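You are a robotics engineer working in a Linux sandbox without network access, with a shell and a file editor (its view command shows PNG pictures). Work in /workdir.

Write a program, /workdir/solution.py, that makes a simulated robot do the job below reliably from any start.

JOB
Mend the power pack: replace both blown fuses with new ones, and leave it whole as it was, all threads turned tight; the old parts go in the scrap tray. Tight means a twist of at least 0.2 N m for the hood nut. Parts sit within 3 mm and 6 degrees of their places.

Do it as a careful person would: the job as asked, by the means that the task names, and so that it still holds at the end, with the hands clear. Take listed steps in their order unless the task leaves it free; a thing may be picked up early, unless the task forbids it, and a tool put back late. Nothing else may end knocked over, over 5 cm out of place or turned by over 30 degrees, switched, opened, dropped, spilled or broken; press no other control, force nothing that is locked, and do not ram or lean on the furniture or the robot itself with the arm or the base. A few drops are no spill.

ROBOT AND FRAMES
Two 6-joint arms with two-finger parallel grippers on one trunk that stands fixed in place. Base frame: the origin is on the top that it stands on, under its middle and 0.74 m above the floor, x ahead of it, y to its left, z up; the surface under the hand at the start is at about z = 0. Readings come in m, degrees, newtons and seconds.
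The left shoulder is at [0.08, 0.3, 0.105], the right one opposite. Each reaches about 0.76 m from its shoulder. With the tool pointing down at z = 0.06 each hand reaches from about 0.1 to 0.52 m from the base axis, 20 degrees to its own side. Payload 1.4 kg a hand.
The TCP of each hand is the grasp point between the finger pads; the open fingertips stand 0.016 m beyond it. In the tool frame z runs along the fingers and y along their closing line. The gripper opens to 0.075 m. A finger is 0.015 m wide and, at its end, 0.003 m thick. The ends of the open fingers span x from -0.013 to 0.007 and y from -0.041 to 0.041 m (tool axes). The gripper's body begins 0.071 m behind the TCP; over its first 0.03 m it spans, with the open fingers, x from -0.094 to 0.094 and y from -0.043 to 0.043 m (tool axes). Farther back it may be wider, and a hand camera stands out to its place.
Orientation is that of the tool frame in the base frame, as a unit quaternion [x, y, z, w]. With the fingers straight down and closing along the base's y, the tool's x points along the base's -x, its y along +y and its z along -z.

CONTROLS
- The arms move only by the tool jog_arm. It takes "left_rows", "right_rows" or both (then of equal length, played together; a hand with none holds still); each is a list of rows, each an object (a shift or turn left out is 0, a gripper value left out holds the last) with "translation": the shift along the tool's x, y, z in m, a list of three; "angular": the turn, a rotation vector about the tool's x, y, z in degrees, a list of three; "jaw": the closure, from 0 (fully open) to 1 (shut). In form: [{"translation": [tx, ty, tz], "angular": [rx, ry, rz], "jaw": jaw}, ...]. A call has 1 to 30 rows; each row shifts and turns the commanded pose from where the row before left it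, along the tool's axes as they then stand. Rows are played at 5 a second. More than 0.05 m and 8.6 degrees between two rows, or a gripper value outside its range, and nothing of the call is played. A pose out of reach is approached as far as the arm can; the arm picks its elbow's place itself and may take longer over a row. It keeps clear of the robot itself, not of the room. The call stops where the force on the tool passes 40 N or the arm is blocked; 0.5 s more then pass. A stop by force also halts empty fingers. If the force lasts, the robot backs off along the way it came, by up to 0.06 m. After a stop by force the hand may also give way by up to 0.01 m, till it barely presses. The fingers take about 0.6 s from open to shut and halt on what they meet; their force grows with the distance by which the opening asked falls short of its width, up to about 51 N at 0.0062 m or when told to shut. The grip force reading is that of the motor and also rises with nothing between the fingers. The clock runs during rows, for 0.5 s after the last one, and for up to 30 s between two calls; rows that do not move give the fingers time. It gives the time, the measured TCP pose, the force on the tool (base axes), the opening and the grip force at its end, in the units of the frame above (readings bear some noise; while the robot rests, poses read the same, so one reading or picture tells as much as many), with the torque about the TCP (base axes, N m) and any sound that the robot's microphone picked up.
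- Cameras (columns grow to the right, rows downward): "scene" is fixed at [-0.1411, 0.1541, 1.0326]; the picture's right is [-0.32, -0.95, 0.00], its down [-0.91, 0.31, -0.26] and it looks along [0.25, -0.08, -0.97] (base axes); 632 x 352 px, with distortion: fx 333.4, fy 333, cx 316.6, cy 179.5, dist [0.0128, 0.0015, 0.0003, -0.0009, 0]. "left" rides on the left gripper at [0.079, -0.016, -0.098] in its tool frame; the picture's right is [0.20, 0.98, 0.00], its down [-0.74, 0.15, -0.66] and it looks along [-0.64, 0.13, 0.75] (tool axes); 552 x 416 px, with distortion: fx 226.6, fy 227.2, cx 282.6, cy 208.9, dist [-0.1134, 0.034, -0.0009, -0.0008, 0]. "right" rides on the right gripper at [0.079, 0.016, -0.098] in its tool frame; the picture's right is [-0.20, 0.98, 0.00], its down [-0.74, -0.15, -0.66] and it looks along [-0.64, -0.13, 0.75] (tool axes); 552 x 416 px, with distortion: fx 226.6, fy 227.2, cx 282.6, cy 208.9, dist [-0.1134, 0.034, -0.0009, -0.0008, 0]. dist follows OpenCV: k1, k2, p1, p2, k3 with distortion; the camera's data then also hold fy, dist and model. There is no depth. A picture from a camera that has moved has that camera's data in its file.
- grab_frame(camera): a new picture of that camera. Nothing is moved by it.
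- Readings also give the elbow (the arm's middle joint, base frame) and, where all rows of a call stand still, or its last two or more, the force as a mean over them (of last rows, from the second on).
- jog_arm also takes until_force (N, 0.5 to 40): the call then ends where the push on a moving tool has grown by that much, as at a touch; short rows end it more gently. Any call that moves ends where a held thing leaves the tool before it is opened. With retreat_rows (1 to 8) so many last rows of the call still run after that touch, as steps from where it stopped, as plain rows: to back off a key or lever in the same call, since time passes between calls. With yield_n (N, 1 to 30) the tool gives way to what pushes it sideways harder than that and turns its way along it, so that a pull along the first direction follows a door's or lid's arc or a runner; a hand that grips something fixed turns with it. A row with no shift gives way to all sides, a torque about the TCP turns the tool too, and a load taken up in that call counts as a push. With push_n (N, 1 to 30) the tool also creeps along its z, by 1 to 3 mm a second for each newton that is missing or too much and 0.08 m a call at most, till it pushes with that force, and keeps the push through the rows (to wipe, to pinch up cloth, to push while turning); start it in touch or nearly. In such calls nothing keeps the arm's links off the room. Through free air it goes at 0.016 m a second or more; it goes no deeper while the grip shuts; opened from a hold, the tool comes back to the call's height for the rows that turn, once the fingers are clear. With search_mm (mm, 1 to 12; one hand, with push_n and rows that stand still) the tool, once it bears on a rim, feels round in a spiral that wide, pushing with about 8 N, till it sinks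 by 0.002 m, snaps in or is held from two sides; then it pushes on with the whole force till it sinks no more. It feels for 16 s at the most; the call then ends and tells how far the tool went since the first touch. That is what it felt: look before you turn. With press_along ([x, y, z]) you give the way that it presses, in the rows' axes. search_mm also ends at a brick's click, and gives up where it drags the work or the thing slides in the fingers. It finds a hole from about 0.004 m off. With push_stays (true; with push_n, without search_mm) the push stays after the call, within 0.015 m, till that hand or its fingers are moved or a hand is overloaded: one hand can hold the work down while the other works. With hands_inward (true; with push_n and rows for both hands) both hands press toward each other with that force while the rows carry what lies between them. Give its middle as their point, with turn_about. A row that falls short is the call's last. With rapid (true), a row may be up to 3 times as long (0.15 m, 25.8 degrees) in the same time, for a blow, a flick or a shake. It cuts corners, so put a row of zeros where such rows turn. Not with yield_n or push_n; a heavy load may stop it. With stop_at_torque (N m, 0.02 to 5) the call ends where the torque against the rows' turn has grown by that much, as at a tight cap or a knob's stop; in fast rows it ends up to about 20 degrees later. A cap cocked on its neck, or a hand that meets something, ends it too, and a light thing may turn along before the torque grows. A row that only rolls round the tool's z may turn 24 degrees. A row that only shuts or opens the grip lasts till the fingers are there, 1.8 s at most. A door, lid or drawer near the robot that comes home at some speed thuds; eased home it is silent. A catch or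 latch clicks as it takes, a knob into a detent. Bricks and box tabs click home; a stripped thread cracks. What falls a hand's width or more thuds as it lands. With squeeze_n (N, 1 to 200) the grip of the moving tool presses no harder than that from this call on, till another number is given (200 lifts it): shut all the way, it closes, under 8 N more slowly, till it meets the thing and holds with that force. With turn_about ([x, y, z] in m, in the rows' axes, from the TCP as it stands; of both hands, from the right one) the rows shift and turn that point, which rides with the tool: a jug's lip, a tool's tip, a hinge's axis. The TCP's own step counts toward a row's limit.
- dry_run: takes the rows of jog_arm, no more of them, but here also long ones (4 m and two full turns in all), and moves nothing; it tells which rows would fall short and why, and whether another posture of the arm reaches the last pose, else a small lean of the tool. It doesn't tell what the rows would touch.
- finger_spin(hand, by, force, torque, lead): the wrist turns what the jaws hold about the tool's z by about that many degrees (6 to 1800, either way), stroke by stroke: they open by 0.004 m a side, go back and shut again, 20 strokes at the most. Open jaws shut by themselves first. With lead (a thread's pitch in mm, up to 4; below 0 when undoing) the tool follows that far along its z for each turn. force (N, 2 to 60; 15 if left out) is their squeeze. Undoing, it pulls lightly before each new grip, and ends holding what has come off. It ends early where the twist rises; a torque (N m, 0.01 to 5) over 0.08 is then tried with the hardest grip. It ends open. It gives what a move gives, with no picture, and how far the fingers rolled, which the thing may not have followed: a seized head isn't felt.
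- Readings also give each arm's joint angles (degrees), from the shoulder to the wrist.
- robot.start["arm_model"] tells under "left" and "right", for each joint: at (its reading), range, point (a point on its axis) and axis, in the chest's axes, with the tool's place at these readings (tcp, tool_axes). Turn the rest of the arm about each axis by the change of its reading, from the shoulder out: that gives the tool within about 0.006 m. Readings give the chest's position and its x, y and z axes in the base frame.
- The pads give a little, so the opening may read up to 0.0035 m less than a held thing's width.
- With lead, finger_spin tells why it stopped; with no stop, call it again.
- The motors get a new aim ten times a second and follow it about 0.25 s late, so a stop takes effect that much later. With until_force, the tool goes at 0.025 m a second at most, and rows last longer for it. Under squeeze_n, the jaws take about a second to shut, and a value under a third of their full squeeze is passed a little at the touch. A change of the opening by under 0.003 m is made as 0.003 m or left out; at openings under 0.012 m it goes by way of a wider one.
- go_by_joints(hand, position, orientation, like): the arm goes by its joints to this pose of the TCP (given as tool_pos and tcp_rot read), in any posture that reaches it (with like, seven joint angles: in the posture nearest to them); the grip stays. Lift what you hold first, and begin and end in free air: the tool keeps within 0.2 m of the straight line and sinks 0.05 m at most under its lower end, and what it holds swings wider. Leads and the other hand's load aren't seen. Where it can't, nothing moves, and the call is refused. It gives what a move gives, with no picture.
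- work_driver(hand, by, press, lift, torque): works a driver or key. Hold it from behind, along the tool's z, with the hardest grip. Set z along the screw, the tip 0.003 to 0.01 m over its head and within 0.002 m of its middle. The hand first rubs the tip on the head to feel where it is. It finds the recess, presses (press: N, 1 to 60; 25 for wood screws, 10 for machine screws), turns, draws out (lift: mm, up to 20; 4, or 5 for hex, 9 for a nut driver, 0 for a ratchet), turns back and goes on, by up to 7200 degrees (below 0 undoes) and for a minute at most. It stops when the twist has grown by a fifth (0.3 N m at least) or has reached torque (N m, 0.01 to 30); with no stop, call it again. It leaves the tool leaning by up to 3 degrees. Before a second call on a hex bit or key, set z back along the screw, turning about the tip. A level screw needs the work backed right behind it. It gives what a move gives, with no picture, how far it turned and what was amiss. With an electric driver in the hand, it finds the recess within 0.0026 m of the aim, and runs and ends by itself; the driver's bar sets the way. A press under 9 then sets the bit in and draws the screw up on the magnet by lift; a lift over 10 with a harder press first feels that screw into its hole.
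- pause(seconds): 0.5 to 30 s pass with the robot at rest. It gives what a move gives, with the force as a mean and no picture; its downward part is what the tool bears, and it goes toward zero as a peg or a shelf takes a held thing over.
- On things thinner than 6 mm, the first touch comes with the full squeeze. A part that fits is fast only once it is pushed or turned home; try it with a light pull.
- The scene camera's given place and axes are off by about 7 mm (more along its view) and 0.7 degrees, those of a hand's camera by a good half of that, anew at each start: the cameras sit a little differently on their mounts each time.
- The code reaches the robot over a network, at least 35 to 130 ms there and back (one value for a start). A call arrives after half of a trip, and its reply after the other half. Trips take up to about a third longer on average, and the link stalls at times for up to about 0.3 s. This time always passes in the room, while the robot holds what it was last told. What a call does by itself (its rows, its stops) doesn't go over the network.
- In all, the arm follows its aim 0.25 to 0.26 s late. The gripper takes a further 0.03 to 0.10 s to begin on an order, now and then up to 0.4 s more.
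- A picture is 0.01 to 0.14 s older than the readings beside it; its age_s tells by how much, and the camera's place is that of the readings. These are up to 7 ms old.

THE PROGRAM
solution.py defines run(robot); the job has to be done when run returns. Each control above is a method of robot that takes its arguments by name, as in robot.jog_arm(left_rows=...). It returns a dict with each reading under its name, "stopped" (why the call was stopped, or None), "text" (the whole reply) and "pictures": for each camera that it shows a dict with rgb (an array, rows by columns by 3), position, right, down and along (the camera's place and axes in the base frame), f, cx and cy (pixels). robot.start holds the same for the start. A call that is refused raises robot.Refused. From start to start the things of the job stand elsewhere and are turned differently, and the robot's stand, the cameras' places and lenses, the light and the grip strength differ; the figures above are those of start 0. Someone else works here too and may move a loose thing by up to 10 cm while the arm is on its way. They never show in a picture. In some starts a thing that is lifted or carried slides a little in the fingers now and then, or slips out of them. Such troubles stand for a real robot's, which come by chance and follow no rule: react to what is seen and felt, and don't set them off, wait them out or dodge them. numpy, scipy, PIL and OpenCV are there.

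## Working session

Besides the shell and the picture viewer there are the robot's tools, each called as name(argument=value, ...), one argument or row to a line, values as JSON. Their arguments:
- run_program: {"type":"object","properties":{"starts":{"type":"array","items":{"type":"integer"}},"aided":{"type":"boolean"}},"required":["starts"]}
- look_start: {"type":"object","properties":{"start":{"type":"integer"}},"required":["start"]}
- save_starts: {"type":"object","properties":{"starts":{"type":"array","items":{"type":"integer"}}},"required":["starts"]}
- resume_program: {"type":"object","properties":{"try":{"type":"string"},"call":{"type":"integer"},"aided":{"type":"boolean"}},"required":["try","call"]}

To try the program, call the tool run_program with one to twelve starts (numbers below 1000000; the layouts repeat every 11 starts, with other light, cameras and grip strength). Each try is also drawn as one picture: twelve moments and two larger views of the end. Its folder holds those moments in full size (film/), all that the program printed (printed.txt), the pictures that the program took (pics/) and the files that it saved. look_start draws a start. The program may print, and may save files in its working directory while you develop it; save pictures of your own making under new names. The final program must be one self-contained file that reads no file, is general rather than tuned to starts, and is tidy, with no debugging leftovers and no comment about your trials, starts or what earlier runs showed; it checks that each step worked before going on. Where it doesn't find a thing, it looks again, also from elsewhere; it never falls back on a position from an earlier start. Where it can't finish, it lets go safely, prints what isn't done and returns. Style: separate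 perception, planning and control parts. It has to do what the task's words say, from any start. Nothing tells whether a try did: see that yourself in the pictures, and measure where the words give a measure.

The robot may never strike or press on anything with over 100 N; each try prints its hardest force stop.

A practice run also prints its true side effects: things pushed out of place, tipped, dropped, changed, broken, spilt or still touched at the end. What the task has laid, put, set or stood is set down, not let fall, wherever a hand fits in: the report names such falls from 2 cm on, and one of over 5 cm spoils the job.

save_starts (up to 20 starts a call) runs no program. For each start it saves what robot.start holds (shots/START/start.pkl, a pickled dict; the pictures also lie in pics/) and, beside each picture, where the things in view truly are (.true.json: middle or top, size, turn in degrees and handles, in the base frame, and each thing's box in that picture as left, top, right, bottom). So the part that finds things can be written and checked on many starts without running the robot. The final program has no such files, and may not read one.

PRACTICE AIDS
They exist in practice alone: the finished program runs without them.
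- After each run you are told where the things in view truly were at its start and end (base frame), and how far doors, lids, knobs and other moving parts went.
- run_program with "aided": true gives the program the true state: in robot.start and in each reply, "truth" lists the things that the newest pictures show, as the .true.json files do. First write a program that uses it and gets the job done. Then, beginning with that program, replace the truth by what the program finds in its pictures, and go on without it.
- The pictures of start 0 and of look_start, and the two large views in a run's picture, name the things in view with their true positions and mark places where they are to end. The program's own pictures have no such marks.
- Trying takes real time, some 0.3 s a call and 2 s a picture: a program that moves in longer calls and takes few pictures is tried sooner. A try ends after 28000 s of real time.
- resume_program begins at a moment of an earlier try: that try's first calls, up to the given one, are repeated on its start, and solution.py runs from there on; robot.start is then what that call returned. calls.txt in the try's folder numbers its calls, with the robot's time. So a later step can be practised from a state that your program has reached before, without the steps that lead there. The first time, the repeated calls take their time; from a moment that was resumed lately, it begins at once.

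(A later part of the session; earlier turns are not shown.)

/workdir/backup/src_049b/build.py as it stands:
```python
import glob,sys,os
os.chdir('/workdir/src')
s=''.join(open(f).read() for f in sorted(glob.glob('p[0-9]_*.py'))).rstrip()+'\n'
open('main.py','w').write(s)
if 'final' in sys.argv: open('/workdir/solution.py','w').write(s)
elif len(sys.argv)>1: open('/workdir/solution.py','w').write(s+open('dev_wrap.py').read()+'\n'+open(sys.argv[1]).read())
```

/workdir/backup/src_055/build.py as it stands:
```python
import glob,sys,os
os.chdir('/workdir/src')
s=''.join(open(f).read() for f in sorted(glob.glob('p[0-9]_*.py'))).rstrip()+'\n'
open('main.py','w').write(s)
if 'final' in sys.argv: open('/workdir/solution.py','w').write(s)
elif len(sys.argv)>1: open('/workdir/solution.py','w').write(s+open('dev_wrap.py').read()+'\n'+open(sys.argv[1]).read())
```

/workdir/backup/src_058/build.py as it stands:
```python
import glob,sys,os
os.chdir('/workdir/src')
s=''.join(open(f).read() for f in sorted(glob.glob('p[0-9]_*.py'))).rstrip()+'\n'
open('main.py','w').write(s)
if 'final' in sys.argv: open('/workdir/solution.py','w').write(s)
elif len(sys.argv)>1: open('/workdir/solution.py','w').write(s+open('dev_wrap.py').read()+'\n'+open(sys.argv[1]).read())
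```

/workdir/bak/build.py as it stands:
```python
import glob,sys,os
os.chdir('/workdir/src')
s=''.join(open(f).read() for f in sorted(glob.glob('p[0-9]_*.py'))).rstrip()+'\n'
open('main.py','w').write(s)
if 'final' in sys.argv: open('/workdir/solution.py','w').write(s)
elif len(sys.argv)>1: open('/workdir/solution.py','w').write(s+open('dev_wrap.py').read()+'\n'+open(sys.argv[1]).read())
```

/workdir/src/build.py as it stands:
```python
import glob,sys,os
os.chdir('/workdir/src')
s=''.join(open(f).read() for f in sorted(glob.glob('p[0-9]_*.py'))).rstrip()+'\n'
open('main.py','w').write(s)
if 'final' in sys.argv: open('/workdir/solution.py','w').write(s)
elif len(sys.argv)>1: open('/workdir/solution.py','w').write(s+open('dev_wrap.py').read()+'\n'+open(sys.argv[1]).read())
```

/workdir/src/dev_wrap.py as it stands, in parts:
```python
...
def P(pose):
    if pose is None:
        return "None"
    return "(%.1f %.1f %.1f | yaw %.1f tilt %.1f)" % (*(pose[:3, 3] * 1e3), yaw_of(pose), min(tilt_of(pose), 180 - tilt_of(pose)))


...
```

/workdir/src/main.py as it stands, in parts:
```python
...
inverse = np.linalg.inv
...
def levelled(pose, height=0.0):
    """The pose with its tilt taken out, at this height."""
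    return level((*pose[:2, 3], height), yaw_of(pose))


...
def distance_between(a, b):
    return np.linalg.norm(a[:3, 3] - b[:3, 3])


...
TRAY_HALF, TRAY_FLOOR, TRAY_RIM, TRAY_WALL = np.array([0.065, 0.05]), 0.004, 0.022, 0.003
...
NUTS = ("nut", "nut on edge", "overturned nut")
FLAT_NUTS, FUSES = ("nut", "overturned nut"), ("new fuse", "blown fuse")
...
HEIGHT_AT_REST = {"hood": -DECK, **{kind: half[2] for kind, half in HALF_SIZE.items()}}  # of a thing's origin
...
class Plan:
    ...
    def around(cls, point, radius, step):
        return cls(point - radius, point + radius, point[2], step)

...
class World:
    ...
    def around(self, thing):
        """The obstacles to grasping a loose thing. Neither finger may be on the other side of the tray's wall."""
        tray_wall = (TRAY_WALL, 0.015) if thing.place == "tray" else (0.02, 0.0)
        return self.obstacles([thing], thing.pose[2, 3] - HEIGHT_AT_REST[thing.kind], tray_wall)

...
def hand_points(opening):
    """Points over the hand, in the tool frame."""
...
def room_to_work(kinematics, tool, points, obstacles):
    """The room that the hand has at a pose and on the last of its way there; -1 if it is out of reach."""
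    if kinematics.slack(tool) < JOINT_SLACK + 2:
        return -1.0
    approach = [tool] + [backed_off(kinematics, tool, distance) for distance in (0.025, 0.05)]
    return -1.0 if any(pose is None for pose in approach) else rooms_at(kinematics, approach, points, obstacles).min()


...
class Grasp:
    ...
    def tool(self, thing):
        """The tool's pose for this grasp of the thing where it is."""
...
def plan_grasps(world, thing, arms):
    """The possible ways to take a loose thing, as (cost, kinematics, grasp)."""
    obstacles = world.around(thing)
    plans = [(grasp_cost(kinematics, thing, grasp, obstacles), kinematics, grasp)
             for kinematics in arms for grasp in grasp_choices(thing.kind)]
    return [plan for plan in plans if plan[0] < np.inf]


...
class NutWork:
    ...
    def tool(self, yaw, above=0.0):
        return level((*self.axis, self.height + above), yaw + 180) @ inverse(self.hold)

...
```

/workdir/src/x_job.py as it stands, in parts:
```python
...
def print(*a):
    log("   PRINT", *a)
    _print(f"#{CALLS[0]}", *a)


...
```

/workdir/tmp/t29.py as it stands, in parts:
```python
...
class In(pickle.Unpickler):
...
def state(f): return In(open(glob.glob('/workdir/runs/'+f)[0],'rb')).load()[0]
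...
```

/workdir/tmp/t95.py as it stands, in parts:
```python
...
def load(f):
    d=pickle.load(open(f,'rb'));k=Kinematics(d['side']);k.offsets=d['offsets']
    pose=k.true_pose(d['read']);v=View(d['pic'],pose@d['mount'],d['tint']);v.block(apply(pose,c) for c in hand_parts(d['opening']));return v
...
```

```bash
cd /workdir/src; cat p4_control.py
```

```text
# ======================================================================================
# Control: one arm, moved in true poses
# ======================================================================================

FULL_OPENING = 0.075
MOST_ROWS = 30


class Trouble(Exception):
    """A step has not worked out."""


class NotFound(Trouble):
    """A search of the whole table has been in vain."""


class Arm:
    """`read` is the tool's pose as the motors tell it, and `aim` the pose that they are told to hold."""

    def __init__(self, robot, side):
        self.robot, self.side = robot, side
        self.kinematics = Kinematics(side)
        self.held = self.hold = None  # the thing in the fingers and its pose in the tool frame
        self.is_square = False  # whether it can be mounted from this hold
        self.is_shut = False
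        self.sounds = []
        self.take(robot.start)
        self.aim = self.read
        picture = robot.start["pictures"][side]
        self.mount = calibrate_mount(picture, self.opening, inverse(self.read) @ stated_camera_pose(picture))
        self.tint = camera_tint(picture, self.opening, self.mount)

    @property
    def pose(self):
        return self.kinematics.true_pose(self.read)

    def take(self, reply):
        self.read = frame(reply[f"{self.side}_tool_pos"], Rotation.from_quat(reply[f"{self.side}_tcp_rot"]).as_matrix())
        self.opening = reply[f"{self.side}_grip_width"]
        self.sounds.append(str(reply.get("heard", "")))
        if self.held is not None:
            self.held.pose = self.pose @ self.hold

    def look(self):
        view = View(self.robot.grab_frame(camera=self.side)["pictures"][self.side], self.pose @ self.mount, self.tint)
        view.block(apply(self.pose, corners) for corners in hand_parts(self.opening))
        return view

    def aim_for(self, goal):
        """The pose that the motors read when the tool truly is at the goal."""
        if goal is None or self.kinematics.slack(goal) < -20:
            raise Trouble(f"the {self.side} hand doesn't reach that far")
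        return self.kinematics.read_pose(goal)

    def rows(self, aims):
        steps = (inverse(last) @ aim for last, aim in zip([self.aim] + aims, aims))
        return [{"translation": step[:3, 3].tolist(), "angular": turn_between(np.eye(4), step).tolist()}
                for step in steps]

    def play(self, aims, opening=None, **options):
        """Sends the motors through these aims. Returns whether that went to its end."""
        for first in range(0, len(aims), MOST_ROWS):
            part = aims[first:first + MOST_ROWS]
            rows = self.rows(part)
            if opening is not None:
                rows[0]["jaw"], self.is_shut = 1 - opening / FULL_OPENING, opening == 0
            reply = self.robot.jog_arm(**{f"{self.side}_rows": rows}, **options)
            self.take(reply)
            self.aim = self.read if reply["stopped"] else part[-1]
            if self.held is not None and "left the tool" in str(reply["stopped"]):
                lost = self.held
                lost.place = self.held = None
                raise Trouble(f"the {lost.kind} slipped out of the fingers")
            if reply["stopped"]:
                return False
        return True

    def relax(self):
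        """With nothing pressing on the tool, the aim can be no farther from it than the joints' friction allows."""
        shift = np.clip(self.aim[:3, 3] - self.read[:3, 3], -0.0015, 0.0015)
        self.aim = turned(shifted(self.read, shift), np.clip(turn_between(self.read, self.aim), -0.3, 0.3))

    def press(self, goal, step=0.004, turn_step=7.0, **options):
        """Aims along a straight line, whatever is in the way. Returns whether nothing stopped the move."""
        return self.play(straight_line(self.aim, self.aim_for(goal), step, turn_step), **options)

    def move(self, goal, step=0.015, **options):
        """Goes along a straight line through free air."""
        if not self.press(goal, step, **options):
            raise Trouble(f"the {self.side} hand met something")
        self.relax()

    def settle(self, goal, tolerance=0.0007):
        """Corrects the aim till the tool has come to the goal."""
        wanted = self.aim_for(goal)
        for _ in range(5):
            self.relax()
            shift, rotation = wanted[:3, 3] - self.read[:3, 3], turn_between(self.read, wanted)
            if np.abs(shift * [1, 1, 0.6]).max() < tolerance and np.abs(rotation).max() < 0.5:
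                break
            self.play(straight_line(self.aim, turned(shifted(self.aim, 0.8 * shift), 0.7 * rotation), 0.015))
        self.relax()

    def reach(self, goal, tolerance=0.0007):
        """Goes a short way, slowly and exactly."""
        self.move(goal, step=0.008)
        self.settle(goal, tolerance)

    def follows(self, way):
        """How many of these poses the robot can follow without meeting itself."""
        picked = range(len(way) - 1, -1, -(len(way) // MOST_ROWS + 1))[::-1]
        rows = self.rows([self.kinematics.read_pose(way[index]) for index in picked])
        short = re.search(r"fall short\D*(\d+)", self.robot.dry_run(**{f"{self.side}_rows": rows})["text"])
        return len(way) if short is None else picked[int(short.group(1)) - 1]

    def go(self, goal, world, opening=None, then=()):
        """Travels to the goal clear of all that is known, if there is a way and it can go on through `then`."""
        points = hand_points(max(self.opening, opening or 0))
        if self.held is not None:
            points = np.vstack([points, apply(self.hold, underside(self.held))])
        obstacles = [TABLE] + world.obstacles(without=[self.held])
        low = self.held is not None and self.held.kind != "hood"
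        for room in (ROOM, ROOM / 2, ROOM / 5):
            for way in WayFinder(self.kinematics, self.pose, goal, points, obstacles, room).ways(low):
                followed = self.follows(way + list(then))
                if followed == len(way) + len(then):
                    if not self.play([self.kinematics.read_pose(pose) for pose in way], opening):
                        raise Trouble(f"the {self.side} hand was stopped on its way")
                    self.relax()
                    return True
                if followed >= len(way) or distance_between(way[followed], goal) < 0.03:
                    return False
        return False

    def leave_start(self):
        """Swings out to the side before drawing back, since something tall may stand right under the hand."""
        kinematics = self.kinematics
        joints, bearing = kinematics.joints(self.pose), min(-kinematics.sign * kinematics.bearing(self.pose), HOME[0])
        self.release(0.02)
        self.play(joint_line(kinematics, joints, np.array([bearing, *joints[1:]])))
        self.move(station(kinematics, bearing, *HOME[1:]), step=0.02)

    def back_off(self, distance):
        goal = backed_off(self.kinematics, self.pose, distance)
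        if goal is not None:
            self.move(goal, step=0.01)

    def touch(self, goal):
        """Comes down toward a goal in steps till the tool stops following, and stays there lightly.
        Returns how far above the goal that is."""
        self.press(shifted(goal, 0.003 * Z))
        for depth in (0.002, 0.007, 0.012, 0.017):
            before = self.pose[2, 3]
            self.press(shifted(goal, -depth * Z))
            if before - self.pose[2, 3] < 0.0022 and self.read[2, 3] - self.aim[2, 3] > 0.004:
                break
        self.stop_pressing()
        return self.pose[2, 3] - goal[2, 3]

    def stop_pressing(self):
        if self.aim is not self.read:
            self.play(straight_line(self.aim, self.read, 0.01))

    def grip(self, squeeze=200):
        """Shuts the fingers and returns how wide the thing between them reads."""
        self.play([self.aim], opening=0.0, squeeze_n=squeeze)
        self.relax()
        return self.opening

    def carry(self, thing, hold, square=True):
        self.held, self.hold, self.is_square = thing, hold, square
        thing.place, thing.pose = "hand", self.pose @ hold

    def release(self, opening, place=None):
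        """Opens the fingers; what they held is then at this place."""
        if self.held is not None:
            self.held.place, self.held = place, None
        self.play([self.aim], opening=opening)
        self.relax()

    def heard(self, sound):
        """Whether there was such a sound since this was last asked."""
        sounds, self.sounds = self.sounds, []
        return any(sound in text for text in sounds)

    def twist(self):
        """How far the tool lags behind its aim about the vertical, which grows with the torque."""
        return turn_between(self.read, self.aim)[2]


def check_width(arm, width, what):
    """The pads give a little, so a thing reads somewhat thinner than it is."""
    if not width - 0.004 < arm.opening < width + 0.0003:
        raise Trouble(f"the fingers didn't shut on the {what}")


class NutWork:
    """Turns a nut on its stud, stroke by stroke. The nut's pose follows the thread."""

    OPENING, SQUEEZE, DEPTH = 0.04, 30, 0.012
    TIGHT_LAG = 2.9  # beyond the lag of free turning; the wrist gives about 7 degrees per N m

    def __init__(self, arm, nut, middle):
        self.arm, self.nut = arm, nut
        self.low, self.high = stroke_range(arm.kinematics, middle)
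        self.axis, self.height = middle[:2].copy(), middle[2]
        self.hold = frame(self.DEPTH * Z, turn(180 * X))

    @property
    def yaw(self):
        middle = (self.low + self.high) / 2
        return middle + wrapped(yaw_of(self.arm.pose) - 180 - middle)

    def tool(self, yaw, above=0.0):
        return level((*self.axis, self.height + above), yaw + 180) @ inverse(self.hold)

    def swing(self, to, above, **options):
        yaws = np.linspace(self.yaw, to, 2 + int(abs(to - self.yaw) / 18))[1:]
        return self.arm.play([self.arm.aim_for(self.tool(yaw, above)) for yaw in yaws], rapid=True, **options)

    def stroke(self, to, above=0.0, **options):
        """Turns the gripped nut. Returns by how many turns, and whether that went to its end."""
        start = self.yaw
        done = self.swing(to, above, **options)
        turns = (self.yaw - start) / 360
        self.height = np.clip(self.height + turns * THREAD_PITCH, NUT_SEATED, NUT_FREE)
        self.nut.pose = level((*self.axis, self.height))
        return abs(turns), done

    def regrip(self, yaw, squeeze):
        self.arm.release(self.OPENING, "pack")
        self.hold = frame(self.DEPTH * Z, turn(180 * X))
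        self.swing(yaw, 0.001)
        self.arm.settle(self.tool(yaw, 0.001), tolerance=0.0012)
        self.arm.grip(squeeze)
        check_width(self.arm, 2 * NUT_RADIUS, "nut")

    def comes_up(self):
        """Pulls lightly at the gripped nut."""
        start = self.arm.pose
        self.arm.press(shifted(start, 0.011 * Z))
        if self.arm.pose[2, 3] - start[2, 3] > 0.0055:
            return True
        self.arm.press(start)
        return False

    def undo(self):
        """Ends with the nut in the fingers, just over the stud."""
        turned_by = 0.0
        while turned_by < 10:
            self.regrip(self.low, self.SQUEEZE)
            turned_by += self.stroke(self.high, 0.001)[0]
            if self.height > NUT_FREE - 0.001 and self.comes_up():
                return self.arm.carry(self.nut, self.hold)
        raise Trouble("the nut doesn't come off")

    def start_thread(self):
        """Sets the held nut over the stud's tip, feeling around for it if it doesn't drop on at once."""
        arm, yaw, stud = self.arm, self.yaw, self.axis
        self.hold = arm.hold
        for aside in feeling_round((0.0013, 6), (0.0026, 12)):
            self.axis = stud + aside[:2]
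            arm.settle(self.tool(yaw, 0.009), tolerance=0.0005)
            arm.press(self.tool(yaw, -0.005), step=0.003)
            if arm.pose[2, 3] < self.tool(yaw, 0.0025)[2, 3]:
                self.axis = (stud + self.axis) / 2
                arm.held, self.nut.place = None, "pack"
                return
            arm.move(self.tool(yaw, 0.009))
        raise Trouble("the nut doesn't go onto its stud")

    def tighten(self, free_lag):
        """Turns the nut on in small steps with the hardest grip. Returns whether that made it tight."""
        self.regrip(self.yaw + 30 * ((self.high - self.yaw) // 30), 200)
        start, most = self.yaw, 0.0
        for step in range(1, 17):
            self.arm.press(self.tool(start - 4 * step))
            most = max(most, -self.arm.twist() - free_lag)
            if most > self.TIGHT_LAG or step > 8 and most < 0.8:
                break
        return most > 0.75 * self.TIGHT_LAG

    def do_up(self):
        """Runs the gripped nut down and tightens it. Returns whether it got as far as its seat."""
        turned_by, lags = 0.0, []
        while turned_by < 9:
            turns, free = self.stroke(self.low, -0.003 if turned_by < 1.5 else -0.0005, stop_at_torque=0.15)
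            turned_by += turns
            lag = -self.arm.twist()
            if free and lag < 1.5 + min(lags, default=lag):
                lags.append(lag)
            elif self.tighten(np.median(lags or [0.6])):
                self.arm.release(self.OPENING)
                return self.height < NUT_SEATED + 1.5 * THREAD_PITCH
            self.regrip(self.high, self.SQUEEZE)
        raise Trouble("the nut doesn't get tight")


class ClipWork:
    """Takes a fuse out of its clips or puts one in. `along` counts toward the hand's camera."""

    OPENING, DIP, PUSH, LEAN = 0.024, -0.001, 0.009, 9
    HOLD = frame((-0.001, 0, FINGERTIP - FUSE_RADIUS), turn(180 * X))

    def __init__(self, arm, seat):
        self.arm, self.seat = arm, facing(arm.kinematics, seat)

    @classmethod
    def suits(cls, hold):
        """Whether the fingers fit between the clips with the fuse held like this."""
        return abs(hold[0, 3] - cls.HOLD[0, 3]) < 0.0019

    def tool(self, along=0.0, up=0.0, lean=0.0, roll=0.0):
        hold = self.HOLD if self.arm.held is None else self.arm.hold
        return self.seat @ frame((along, 0, up), turn(roll * X) @ turn(lean * Y)) @ inverse(hold)

    def rise(self):
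        """How far the hand is above where it holds a seated fuse."""
        return self.arm.pose[2, 3] - self.tool()[2, 3]

    def pull(self, fuse):
        arm = self.arm
        arm.move(self.tool(), step=0.005)
        arm.settle(self.tool(), tolerance=0.001)
        arm.grip()
        check_width(arm, 2 * FUSE_RADIUS, fuse.kind)
        hold = frame((inverse(arm.pose) @ self.seat)[:3, 3] * [1, 0, 1], turn(180 * X))
        for up in (0.028, 0.038, 0.048):
            arm.press(within_reach(arm.kinematics, self.tool(up=up)), step=0.005)
            if self.rise() > up - 0.008:
                check_width(arm, 2 * FUSE_RADIUS, fuse.kind)
                arm.relax()
                return arm.carry(fuse, hold, square=False)
        arm.press(self.tool())
        raise Trouble("the fuse doesn't come out")

    def ready(self, along=DIP):
        """The pose from which a held fuse goes in."""
        return self.tool(along, 0.014, self.LEAN)

    def along(self):
        return (inverse(self.seat) @ self.arm.held.pose)[0, 3]

    def lay_on(self, along):
        """Dips the near end onto its clip and rocks it under a push, so that it creeps against the end stop.
        Then lowers the far end. Returns whether both ends have come to lie between the stops."""
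        arm = self.arm
        arm.press(self.tool(along, 0.003, self.LEAN), step=0.003)
        dipped = self.rise()
        arm.press(self.tool(self.PUSH, dipped - 0.0005, self.LEAN), step=0.003)
        rocking = (self.tool(self.PUSH, dipped - 0.001, self.LEAN, roll) for roll in (3, 6, 3, 0, -3, -6, -3, 0) * 4)
        arm.play([arm.aim_for(pose) for pose in rocking])
        if self.along() > 0.0045:
            return False
        arm.press(self.tool(self.PUSH, dipped - 0.005), step=0.003, turn_step=3)
        return self.along() < 0.0045 and self.rise() < dipped + 0.0005

    def push_in(self):
        """Lays the fuse on its clips and presses it home."""
        arm = self.arm
        for along in (self.DIP, self.DIP - 0.002, self.DIP):
            arm.settle(self.ready(along))
            if self.lay_on(along):
                arm.heard("snap")
                for depth in (0.022, 0.032):
                    arm.press(self.tool(0.004, -depth))
                    arm.press(self.tool(0, -0.002), step=0.01)
                    if arm.heard("snap") and self.rise() < 0.004 or self.rise() < 0.001:
                        return
                break
            arm.move(self.ready(self.along()), step=0.005)
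        arm.move(self.ready(), step=0.005)
        raise Trouble("the fuse doesn't go into its clips")
```

```bash
cd /workdir; cat src/x_corner.py; cat tmp/t29.py; cat tmp/t151.py; ls runs/060_start95 | head -30; cut -c1-220 runs/060_start95/printed.txt | head -80
```

```text
exec(open('/workdir/src/x_job.py').read())


def where(job, thing):
    name = "nut" if thing.kind in NUTS else thing.kind
    tray = [o for o in TRUTH[0] or [] if o["name"] == "scrap tray" and "centre" in o]
    near = [o for o in TRUTH[0] or [] if name in o["name"] and "centre" in o]
    near.sort(key=lambda o: np.linalg.norm(np.array(o["centre"]) - thing.pose[:3, 3]))
    if not tray or not near:
        return "?"
    rel = apply(inverse(level(tray[0]["centre"], tray[0]["yaw"])), near[0]["centre"]) * 1e3 + [0, 0, 11]
    return "rel %s t%s tray %s" % (rel.round().astype(int).tolist(), near[0]["tilt"], [round(x * 1e3) for x in tray[0]["centre"][:2]])


def trap(job, thing, corner, margin):
    world, arm = job.world, job.arms[0]
    half = np.array(HALF_SIZE[thing.kind][:2])
    job.fetch(thing, [arm], square=thing.kind in NUTS)
    for again in (0, 1):
        spot = (TRAY_HALF - 0.003 - margin - half) * corner
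        yaws = range(0, 360, 30) if thing.kind in NUTS else (0, 180)
        tools = [world.tray @ level((*spot, TRAY_RIM + 0.003 + HEIGHT_AT_REST[thing.kind]), yaw) @ inverse(arm.hold) for yaw in yaws]
        tools.sort(key=lambda t: -min(arm.kinematics.slack(t), 30) + 0.1 * abs(arm.kinematics.joints(t)[5]))
        tool = next((t for t in tools[:4] if arm.kinematics.slack(t) > 4 and job.try_to_go(arm, backed_off(arm.kinematics, t, 0.02), then=[t])), None)
        if tool is None:
            raise Trouble("no way")
        if not again:
            world.sees_tray([arm.look()])
    arm.reach(tool)
    arm.release(arm.opening + 0.008)
    arm.back_off(0.05)
    arm.look()


def run(robot):
    robot = Proxy(robot)
    rng = np.random.default_rng(int(np.asarray(robot.start["pictures"]["scene"]["rgb"]).sum()))
    job = Job(robot)
    try:
        for i, (what, how, *things) in enumerate(job.steps()[:4]):
            STEP_START[0] = CALLS[0]
            log("=====", i, what, "call", CALLS[0])
            if not job.attempt(what, how, *things):
                return print("FAILED", what)
        fuse = min(job.new, key=lambda fuse: job.arms[0].kinematics.radius(fuse.pose))
        corners = rng.permutation([(1, 1), (1, -1), (-1, 1), (-1, -1)])
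        for i, thing in enumerate((job.nuts[0], job.nuts[0], fuse)):
            STEP_START[0] = CALLS[0]
            views, job.views = job.views, []
            try:
                trap(job, thing, corners[i], rng.uniform(0.001, 0.0035))
            except Trouble as trouble:
                print("no trap", thing.kind, trouble)
                job.attempt("finish", job.finish)
                continue
            dump_state((job, 3, CALLS[0]), f"step{20 + i}_{CALLS[0]}.p")
            STEP_START[0] = CALLS[0]
            log("===== trapped", CALLS[0])
            print(thing.kind, where(job, thing))
            ok = job.attempt("free it", lambda: job.put_aside(thing, job.arms[0]))
            print(" freed", ok)
            if not ok:
                break
        job.attempt("finish", job.finish)
    except Exception:
        print(traceback.format_exc()[-400:])
from ld import *
import main
class Refused(Exception): pass
class In(pickle.Unpickler):
    def persistent_load(self,key): return None if key=='robot' else getattr(main,key)
def state(f): return In(open(glob.glob('/workdir/runs/'+f)[0],'rb')).load()[0]
if __name__=='__main__':
    job=state('039_start7/step6*');w=job.world;ims=[]
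    for n in sorted(glob.glob('/workdir/runs/039_start7/*tray_unmoved.pkl'))[:2]:
        v=load(n).behind(w.screens());plan=Plan.around(np.array([0.19,0.155,0.011]),0.12,0.001);rgb,seen=plan.lay_out(v)
        ims+=[bgr(rgb*(0.4+0.6*seen[...,None])),np.dstack([(redness(rgb)*255).astype(np.uint8)]*3)]
    print(P(w.tray));tile(ims,'a.png',4,1)
from t29 import *
job=state('059_start79/step20*');w=job.world;n=job.nuts[0]
w.tray=level((0.19,0.155,0),-90)
print([ (corners_of(o).min(0)*1e3).round().tolist()+(corners_of(o).max(0)*1e3).round().tolist() for o in w.around(n)[10:14]])
for c in ((1,1),(1,-1),(-1,1),(-1,-1)):
  for off in (0,0.002,0.005):
    n.pose=w.tray@level((*(np.array(c)*(TRAY_HALF-0.016-off)),0.011),13);t0=time.process_time()
    pl=sorted(plan_grasps(w,n,[a.kinematics for a in job.arms]),key=lambda p:p[0])
    print(c,off,P(n.pose)[:14],len(pl),'%.1fs'%(time.process_time()-t0),['%.0f %s y%d l%d o%d room %.1f'%(co,'l' if k.sign>0 else 'r',g.yaw,g.lean,g.offset*1e3,1e3*room_to_work(k,g.tool(n),hand_points(g.opening),w.around(n))) for co,k,g in pl[:3]])
009_l_find_pack.pkl
012_l_find_pack.pkl
015_l_find_pack.pkl
018_l_find_pack.pkl
021_l_find_pack.pkl
026_r_find_pack.pkl
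029_r_find_pack.pkl
032_r_find_pack.pkl
035_r_find_pack.pkl
038_r_find_pack.pkl
041_r_find_pack.pkl
044_r_find_pack.pkl
047_r_find_pack.pkl
052_l_find_pack.pkl
055_l_find_pack.pkl
058_l_find_pack.pkl
061_l_look_at_pack.pkl
125_l_set_down.pkl
128_l_close_in.pkl
133_l_close_in.pkl
136_l_close_in.pkl
148_l_take_hold.pkl
152_l_trap.pkl
159_l_trap.pkl
162_l_search.pkl
165_l_close_in.pkl
169_l_search.pkl
172_l_close_in.pkl
175_l_close_in.pkl
182_l_close_in.pkl
#159 nut rel [44, 32, 11] t0 tray [190, 155]
#218 Trying to free it: the fingers didn't shut on the nut.
#270 Trying to free it: the nut slipped out of the fingers.
#340 Trying to free it: the fingers didn't shut on the nut.
#398 Trying to free it: the fingers didn't shut on the nut.
#448 ^^^^^^^^^^^^^^^^^^^^^^^^^^^^^^^^^^^^^^^^^^^^^^^^^^^^^^^^^^
  File "solution.py", line 2459, in play
    return _play(self, aims, opening, **options)
  File "solution.py", line 1558, in play
    reply = self.robot.jog_arm(**{f"{self.side}_rows": rows}, **options)
  File "solution.py", line 2438, in call
    raise RuntimeError("too many calls in this step")
RuntimeError: too many calls in this step
```

```bash
cd /workdir; cat src/x_job.py | head -120; awk '/trapped/{f=1} f' runs/060_start95/log.txt | cut -c1-200 | grep -v "^$" | head -70
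```

```text
ATTEMPTS = 5
_print = print


def print(*a):
    log("   PRINT", *a)
    _print(f"#{CALLS[0]}", *a)


RESUME = None
LAST = 99
_fs, _bf = fit_shape, best_fit


def best_fit(view, kind, guess, *a, **k):
    import sys
    out = _bf(view, kind, guess, *a, **k)
    if not sys._getframe(1).f_code.co_name.startswith(("<", "find_fuses", "find_nuts", "fit_on_edge", "best_fit")):
        log("   best_fit", kind, "moved", ((inverse(guess) @ out[0])[:3, 3] * 1e3).round(1), "%.2f" % out[1])
    return out


def fit_shape(view, kind, guess, *a, **k):
    import sys
    out = _fs(view, kind, guess, *a, **k)
    if not sys._getframe(1).f_code.co_name.startswith(("<", "find_fuses", "find_nuts", "fit_on_edge", "best_fit")):
        log("   fit_shape", kind, "moved", ((inverse(guess) @ out[0])[:3, 3] * 1e3).round(1), "%.2f" % out[1])
    return out


_fr = fit_rims


def fit_rims(view, guess):
    import sys
    out = _fr(view, guess)
    if not sys._getframe(1).f_code.co_name.startswith(("<", "find_fuses", "find_nuts", "fit_on_edge", "best_fit")):
        log("   best_fit new fuse", "moved", ((inverse(guess) @ out[0])[:3, 3] * 1e3).round(1), "%d" % out[1])
    return out


traced(Job, "slide_of_held", lambda o: "%.1f" % (o * 1e3))
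traced(NutWork, "do_up")
traced(ClipWork, "push_in")
_sees = World.sees


def sees(self, thing, views, radius=None):
    ok = _sees(self, thing, views, radius)
    log("   sees", thing.kind, ok, thing.place, P(thing.pose))
    return ok


World.sees = sees
traced(World, "sees_tray")
traced(Job, "approach", lambda o: (o[0].side, o[1]))
_detour = WayFinder.detour


def detour(self):
    t = time.process_time()
    way = _detour(self)
    log("   detour room %.0f" % (self.step * 1e3 - 10), way and len(way), "%.1fs" % (time.process_time() - t))
    return way


WayFinder.detour = detour
_press = Arm.press


def press(self, goal, *a, **k):
    import sys
    out = _press(self, goal, *a, **k)
    f = sys._getframe(1)
    if f.f_code.co_name in ("lay_on", "push_in"):
        w = f.f_locals["self"]
        log("   clip along %.1f lateral %.1f rise %.1f" % (*(inverse(w.seat) @ self.held.pose)[:2, 3] * 1e3, w.rise() * 1e3))
    return out


Arm.press = press
traced(Arm, "touch", lambda o: "%.1f" % (o * 1e3))


def show_truth():
    if TRUTH[0]:
        log("   TRUTH", *["%s%s%s/%s" % (o["name"].replace("power pack ", "").replace(" ", ""), [round(x * 1e3) for x in o["centre"]], o["yaw"], o["tilt"])
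                          for o in TRUTH[0] if "centre" in o and "leaflet" not in o["name"]])


def run(robot):
    robot = Proxy(robot)
    first = 0
    if RESUME:
        job, first, CALLS[0] = load_state(RESUME, robot)
    else:
        job = Job(robot)
    try:
        for i, (what, how, *things) in enumerate(job.steps()):
            if i < first:
                continue
            if i > LAST:
                return
            views, job.views = job.views, job.views if i < 3 else []
            dump_state((job, i, CALLS[0]), f"step{i}_{CALLS[0]}.p")
            job.views = views
            STEP_START[0] = CALLS[0]
            log("=====", i, what, "call", CALLS[0])
            ok = job.attempt(what, how, *things)
            log("   time", robot.last.get("t"))
            show_truth()
            if not ok:
                print("FAILED", i, what)
                return
        job.attempt("finish", job.finish)
        print("done", CALLS[0])
    except Exception:
        print("step", i, traceback.format_exc()[-300:])
===== trapped 159
   PRINT nut rel [44, 32, 11] t0 tray [190, 155]
#161 l go<try_to_go<search 4 (205.7 49.0 161.6 y-60 t0.2) lag -0.7 -0.2 -1.7 / -0.1 Fz -2.3 Tz -0.01 w33.1 g0  
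   look 162_l_search
   fit_shape tray moved [1.9 3.8 0. ] 0.65
   sees_tray -> False 0.31s
   sees nut True tray (214.5 114.7 11.0 | yaw 119.7 tilt 0.0)
#164 l go<try_to_go<approach 16 (192.2 113.8 68.0 y180 t20.0) lag -0.5 1.0 -0.8 / -0.2 Fz -0.3 Tz -0.05 w33.1 g0  
   approach -> ('left', Grasp(width=0.026, gap=0.003, yaw=60, lean=-20, roll=0, offset=0.006)) 1.31s
   look 165_l_close_in
   sees nut False tray (214.5 114.7 11.0 | yaw 119.7 tilt 0.0)
#166 l press<press<move 5 (178.0 113.7 104.1 y180 t20.0) lag 0.5 0.2 1.5 / 0.2 Fz -2.1 Tz -0.04 w33.1 g0  
#168 l go<try_to_go<search 16 (205.5 48.6 160.8 y-60 t0.5) lag -0.4 0.3 -0.8 / 0.4 Fz -1.7 Tz -0.08 w33.1 g0  
   look 169_l_search
   fit_shape tray moved [-0.   3.6  0. ] 0.62
   sees_tray -> False 0.28s
   sees nut True tray (214.6 114.7 11.0 | yaw 119.7 tilt 0.0)
#171 l go<try_to_go<approach 9 (202.6 115.2 68.0 y-0 t19.7) lag -0.8 -0.4 -1.5 / -0.0 Fz 1.5 Tz 0.01 w33.1 g0  
   approach -> ('left', Grasp(width=0.026, gap=0.003, yaw=240, lean=20, roll=0, offset=0.006)) 1.26s
   look 172_l_close_in
   fit_shape tray moved [-0.6 -0.4  0. ] 0.28
   sees_tray -> True 0.40s
   sees nut True tray (215.4 114.8 11.0 | yaw 123.6 tilt 0.0)
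#173 l press<press<move 4 (211.5 113.6 44.8 y4 t20.1) lag -0.3 0.9 -1.8 / 0.0 Fz 0.1 Tz 0.01 w33.1 g0  
#174 l settle<reach<close_in 1 (210.9 114.0 42.6 y3 t20.1) lag 0.1 1.2 -0.7 / 0.2 Fz -1.1 Tz 0.0 w33.1 g0  
   look 175_l_close_in
   fit_shape tray moved [-4.4 -0.3  0. ] 0.45
   sees_tray -> True 0.30s
   sees nut True tray (212.2 113.8 11.0 | yaw 119.1 tilt 0.0)
#176 l press<press<move 2 (215.0 111.6 36.3 y-0 t20.2) lag -1.9 2.0 -7.5 / -0.1 Fz 6.1 Tz 0.02 w33.1 g0  
#177 l settle<reach<close_in 1 (214.1 110.4 36.1 y-1 t20.3) lag -2.0 4.3 -7.3 / 0.1 Fz 9.8 Tz -0.05 w32.8 g0  
#178 l settle<reach<close_in 1 (215.2 110.9 35.3 y-1 t20.8) lag -3.3 3.6 -6.7 / 0.3 Fz 14.4 Tz -0.02 w32.8 g0  
#179 l settle<reach<close_in 1 (214.7 110.7 34.7 y-1 t20.8) lag -2.6 4.0 -6.2 / 0.5 Fz 17.3 Tz -0.09 w32.8 g0  
#180 l settle<reach<close_in 1 (214.3 110.4 32.2 y-1 t20.6) lag -2.3 4.2 -3.8 / 0.5 Fz 22.0 Tz -0.06 w32.8 g0  
#181 l settle<reach<close_in 1 (215.5 111.0 32.1 y-1 t20.5) lag -3.6 3.6 -4.2 / 0.3 Fz 19.0 Tz -0.11 w32.8 g0  
   look 182_l_close_in
   fit_shape tray moved [-4.1 -0.8  0. ] 0.43
   sees_tray -> True 0.32s
   sees nut True tray (210.8 111.2 11.0 | yaw 118.3 tilt 0.0)
#183 l press<press<move 5 (195.4 122.6 43.7 y-2 t18.4) lag 5.9 -10.1 27.1 / -0.4 Fz 0.3 Tz 0.0 w33.1 g0  
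#185 l go<try_to_go<approach 22 (225.0 137.2 64.0 y-121 t30.1) lag -0.0 -2.9 -1.1 / -0.5 Fz 1.9 Tz 0.04 w42.1 g0  
   approach -> ('left', Grasp(width=0.026, gap=0.008, yaw=120, lean=30, roll=0.0, offset=0.0)) 1.36s
   look 186_l_close_in
   fit_shape tray moved [ 1.4 -2.8  0. ] 0.34
   sees_tray -> False 0.34s
   sees nut True tray (204.3 120.9 11.0 | yaw 118.3 tilt 0.0)
#187 l press<press<move 5 (233.7 156.0 96.4 y-121 t30.2) lag 1.4 -1.5 2.4 / -0.2 Fz -1.1 Tz 0.01 w42.1 g0  
#189 l go<try_to_go<approach 12 (202.6 122.7 71.0 y-42 t0.3) lag 1.0 -1.1 -1.5 / -0.1 Fz 0.6 Tz -0.04 w42.1 g0  
   approach -> ('left', Grasp(width=0.026, gap=0.008, yaw=200, lean=0, roll=0.0, offset=0.0)) 1.39s
   look 190_l_close_in
   fit_shape tray moved [1.2 3.7 0. ] 0.65
   sees_tray -> True 0.33s
   sees nut True tray (203.4 119.7 11.0 | yaw 115.9 tilt 0.0)
#191 l press<press<move 4 (201.4 121.1 46.1 y-44 t0.2) lag 1.3 -0.7 -1.5 / -0.4 Fz 0.6 Tz -0.02 w42.1 g0  
#192 l settle<reach<close_in 1 (201.6 122.1 44.8 y-44 t0.1) lag 2.1 -2.2 -1.3 / -0.3 Fz 0.3 Tz 0.02 w42.1 g0  
#193 l settle<reach<close_in 1 (203.2 120.4 44.5 y-44 t0.2) lag 0.7 -1.1 -1.1 / -0.4 Fz -0.7 Tz 0.02 w42.1 g0  
   look 194_l_close_in
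   fit_shape tray moved [-0.8  4.2  0. ] 0.64
   sees_tray -> True 0.35s
   sees nut True tray (202.7 120.4 11.0 | yaw 116.1 tilt 0.0)
#195 l press<press<move 2 (202.4 119.5 35.7 y-44 t0.4) lag -0.4 1.5 -6.2 / 0.2 Fz 5.1 Tz 0.01 w42.1 g0  
#196 l settle<reach<close_in 1 (203.1 120.3 35.4 y-44 t0.7) lag -1.4 1.8 -6.2 / 0.0 Fz 7.2 Tz -0.01 w42.1 g0  
#197 l settle<reach<close_in 1 (202.7 120.2 35.0 y-44 t0.7) lag -1.8 2.2 -5.9 / 0.1 Fz 11.1 Tz -0.02 w42.1 g0  
#198 l settle<reach<close_in 1 (202.9 120.2 34.7 y-44 t0.5) lag -2.2 2.1 -5.6 / 0.1 Fz 13.6 Tz 0.01 w42.1 g0  
#199 l settle<reach<close_in 1 (202.7 120.0 34.4 y-44 t0.5) lag -2.0 2.3 -5.3 / 0.2 Fz 18.2 Tz -0.02 w42.1 g0  
#200 l settle<reach<close_in 1 (202.7 120.0 34.2 y-44 t0.5) lag -2.0 2.3 -5.2 / 0.2 Fz 21.3 Tz 0.01 w42.1 g0  
   look 201_l_close_in
   fit_shape tray moved [-0.2  3.3  0. ] 0.48
   sees_tray -> True 0.36s
   sees nut True tray (201.4 120.6 11.0 | yaw 115.7 tilt 0.0)
```

```bash
cd /workdir/src; python3 build.py >/dev/null; cd ../tmp; cat > t152.py <<'E'
from t29 import *
import sys
for f in ('060_start95/step20*','060_start93/step2[01]*','060_start88/step22*','060_start92/step22*'):
  for g in glob.glob('/workdir/runs/'+f):
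    job=state(g.replace('/workdir/runs/',''));w=job.world
    n=job.nuts[0] if 'step22' not in g else min(job.new,key=lambda t:distance_between(t.pose,w.tray))
    rel=(inverse(w.tray)@n.pose)
    n.pose=levelled(n.pose,TRAY_FLOOR+HEIGHT_AT_REST[n.kind]);n.place='tray'
    print(g[14:],n.kind,P(rel))
    for a in job.arms:
        pl=sorted(plan_grasps(w,n,[a.kinematics]),key=lambda p:p[0])
        print('  ',a.side,len(pl),['%.0f y%d l%d o%d g%d room %.1f'%(co,g.yaw,g.lean,g.offset*1e3,g.gap*1e3,1e3*room_to_work(k,g.tool(n),hand_points(g.opening),w.around(n))) for co,k,g in pl[:3]])
E
python3 t152.py; grep -h "fuse rel\|no hand" /workdir/runs/060_start*/printed.txt | cut -c1-100 | uniq -c
```

```text
060_start95/step20_159.p nut (-46.9 -31.8 31.8 | yaw 29.7 tilt 0.3)
   left 0 []
   right 23 ['136 y20 l0 o10 g3 room 1.0', '136 y10 l0 o10 g3 room 0.9', '166 y10 l20 o6 g3 room -1.0']
060_start93/step21_356.p nut (-47.4 32.6 31.7 | yaw 30.2 tilt 0.2)
   left 18 ['118 y280 l0 o10 g3 room 0.4', '123 y290 l0 o10 g3 room 0.2', '141 y280 l-20 o10 g3 room -0.8']
   right 13 ['140 y280 l0 o10 g3 room 0.4', '144 y290 l0 o10 g3 room 0.2', '167 y280 l20 o10 g3 room -1.0']
060_start93/step20_162.p nut (-46.3 -31.6 31.3 | yaw 30.0 tilt 0.2)
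   left 0 []
   right 24 ['135 y20 l0 o10 g3 room 1.5', '136 y10 l0 o10 g3 room 1.2', '164 y20 l0 o6 g3 room -1.0']
060_start88/step22_470.p new fuse (-39.3 39.4 29.3 | yaw -0.1 tilt 0.2)
   left 0 []
   right 0 []
060_start92/step22_332.p new fuse (39.4 -38.8 29.8 | yaw -0.1 tilt 0.2)
   left 0 []
   right 0 []
      1 #470 new fuse rel [40, -37, 9] t1 tray [190, 156]
      1 #473 Trying to free it: no hand gets at the new fuse.
      1 #478 Trying to free it: no hand gets at the new fuse.
      1 #483 Trying to free it: no hand gets at the new fuse.
      1 #488 Trying to free it: no hand gets at the new fuse.
      1 #493 Trying to free it: no hand gets at the new fuse.
      1 #289 new fuse rel [-40, 41, 9] t1 tray [188, 160]
      1 #326 new fuse rel [41, -33, 9] t84 tray [192, 153]
      1 #332 new fuse rel [-40, 40, 9] t5 tray [190, 155]
      1 #335 Trying to free it: no hand gets at the new fuse.
      1 #340 Trying to free it: no hand gets at the new fuse.
      1 #345 Trying to free it: no hand gets at the new fuse.
      1 #350 Trying to free it: no hand gets at the new fuse.
      1 #355 Trying to free it: no hand gets at the new fuse.
      1 #421 new fuse rel [-42, 35, 9] t54 tray [176, 164]
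      1 #317 new fuse rel [40, 39, 9] t2 tray [193, 155]
      1 #339 Trying to free it: no hand gets at the new fuse.
```

```bash
cd /workdir/runs; for f in $(ls -d 04[5-9]_* 05[0-7]_*); do [ -f $f/log.txt ] && grep -H "close_in" $f/log.txt | grep "lag" | awk '{for(i=1;i<=NF;i++) if($i=="lag"){ if($(i+3)<-4.5) print $1}}' | cut -d: -f1 ; done | uniq -c; ls -d 04[5-9]_* 05[0-7]_* | wc -l; cat /workdir/tmp/t150.py
```

```text
78
from t29 import *
from multiprocessing import Pool
def one(f):
    job=In(open(f,'rb')).load()[0];w=job.world;out=[]
    for t in w.things:
        if t.kind in FUSES+NUTS and t.place in ('table','rest'):
            t0=time.process_time()
            pl=sorted(plan_grasps(w,t,[a.kinematics for a in job.arms]),key=lambda p:p[0])
            real=[p for p in pl if p[2].width];dr=[p for p in pl if not p[2].width]
            out.append('%s %s %s real %.0f (10th %.0f) drag %.0f  %.1fs'%(f[14:25],t.kind,P(t.pose)[:22],real[0][0] if real else 999,real[min(9,len(real)-1)][0] if real else 999,dr[0][0] if dr else 999,time.process_time()-t0))
    return out
for o in Pool(2).map(one,sorted(glob.glob('/workdir/runs/053_*/step6_*.p'))):
    for l in o:
        if 'fuse' in l or '66' in l[:12]: print(l)
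```

```bash
cd /workdir/tmp; ls -d /workdir/runs/05[0-7]_* | tr '\n' ' ' | sed 's#/workdir/runs/##g'; cat > t150.py <<'E'
from t29 import *
from multiprocessing import Pool
def one(f):
    job=In(open(f,'rb')).load()[0];w=job.world;out=[]
    for t in w.things:
        if t.kind in FUSES+NUTS+('hood',) and t.place in ('table','rest'):
            o='%s %s %s'%(f[14:25],t.kind,P(t.pose)[:20])
            for a in job.arms:
                pl=sorted(plan_grasps(w,t,[a.kinematics]),key=lambda p:p[0])
                if pl:
                    co,k,g=pl[0]; o+=' | %s %.0f room %.1f'%(a.side[0],co,1e3*room_to_work(k,g.tool(t),hand_points(g.opening),w.around(t)))
            out.append(o)
    return out
for o in Pool(2).map(one,sorted(glob.glob('/workdir/runs/053_*/step6_*.p'))):
    for l in o:
        if 'fuse' in l: print(l)
E
python3 t150.py
```

```text
050_start100 050_start101 050_start102 050_start103 050_start104 050_start105 050_start106 050_start107 050_start108 050_start109 050_start110 051_start55 052_start55 053_start66 053_start67 053_start68 053_start69 053_start70 053_start71 053_start72 053_start73 053_start74 053_start75 053_start76 054_start74 055_start120 055_start121 055_start122 055_start123 055_start124 055_start125 055_start126 055_start127 055_start128 055_start129 055_start130 056_start130 057_start130 053_start66 new fuse (2.8 123.6 5.0 | yaw | l 35 room 12.2 | r 57 room 13.0
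053_start66 new fuse (125.3 -187.1 5.0 |  | l 79 room 9.6 | r 20 room 10.9
053_start67 new fuse (119.8 79.9 5.0 | ya | l 43 room 14.5 | r 20 room 10.8
053_start67 new fuse (18.5 97.5 15.0 | ya | l 84 room 4.2 | r 94 room 2.7
053_start69 new fuse (-24.3 182.3 5.0 | y | l 26 room 23.1 | r 68 room 15.1
053_start69 new fuse (242.5 -26.0 5.0 | y | l 23 room 30.2 | r 4 room 18.4
053_start70 new fuse (218.2 63.7 5.0 | ya | l 10 room 10.7 | r 24 room 10.7
053_start70 new fuse (37.7 -116.5 5.0 | y | l 23 room 16.2 | r 27 room 19.7
053_start71 new fuse (-14.0 194.0 5.0 | y | l 4 room 16.9 | r 71 room 16.3
053_start71 new fuse (108.5 89.2 5.0 | ya | l 34 room 5.8 | r 48 room 6.0
053_start72 new fuse (105.4 67.4 5.0 | ya | l 42 room 9.8 | r 20 room 15.9
053_start72 new fuse (7.3 201.4 5.0 | yaw | l 92 room 3.6 | r 127 room 4.4
053_start73 new fuse (85.7 106.2 5.0 | ya | l 40 room 10.9 | r 49 room 5.5
053_start73 new fuse (248.5 -35.9 5.0 | y | l 43 room 21.2 | r 42 room 15.9
053_start74 new fuse (-36.7 133.7 5.0 | y | l 29 room 34.3 | r 35 room 11.9
053_start74 new fuse (247.9 -64.2 5.0 | y | l 19 room 23.6 | r 6 room 23.6
053_start75 new fuse (-28.1 158.1 5.0 | y | l 17 room 10.5 | r 69 room 14.6
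053_start75 new fuse (-48.4 117.2 5.0 | y | l 31 room 11.4 | r 57 room 13.0
053_start76 new fuse (-32.0 82.4 5.0 | ya | l 9 room 15.4 | r 26 room 15.9
053_start76 new fuse (93.6 83.2 5.0 | yaw | l 5 room 17.6 | r 16 room 17.6
```

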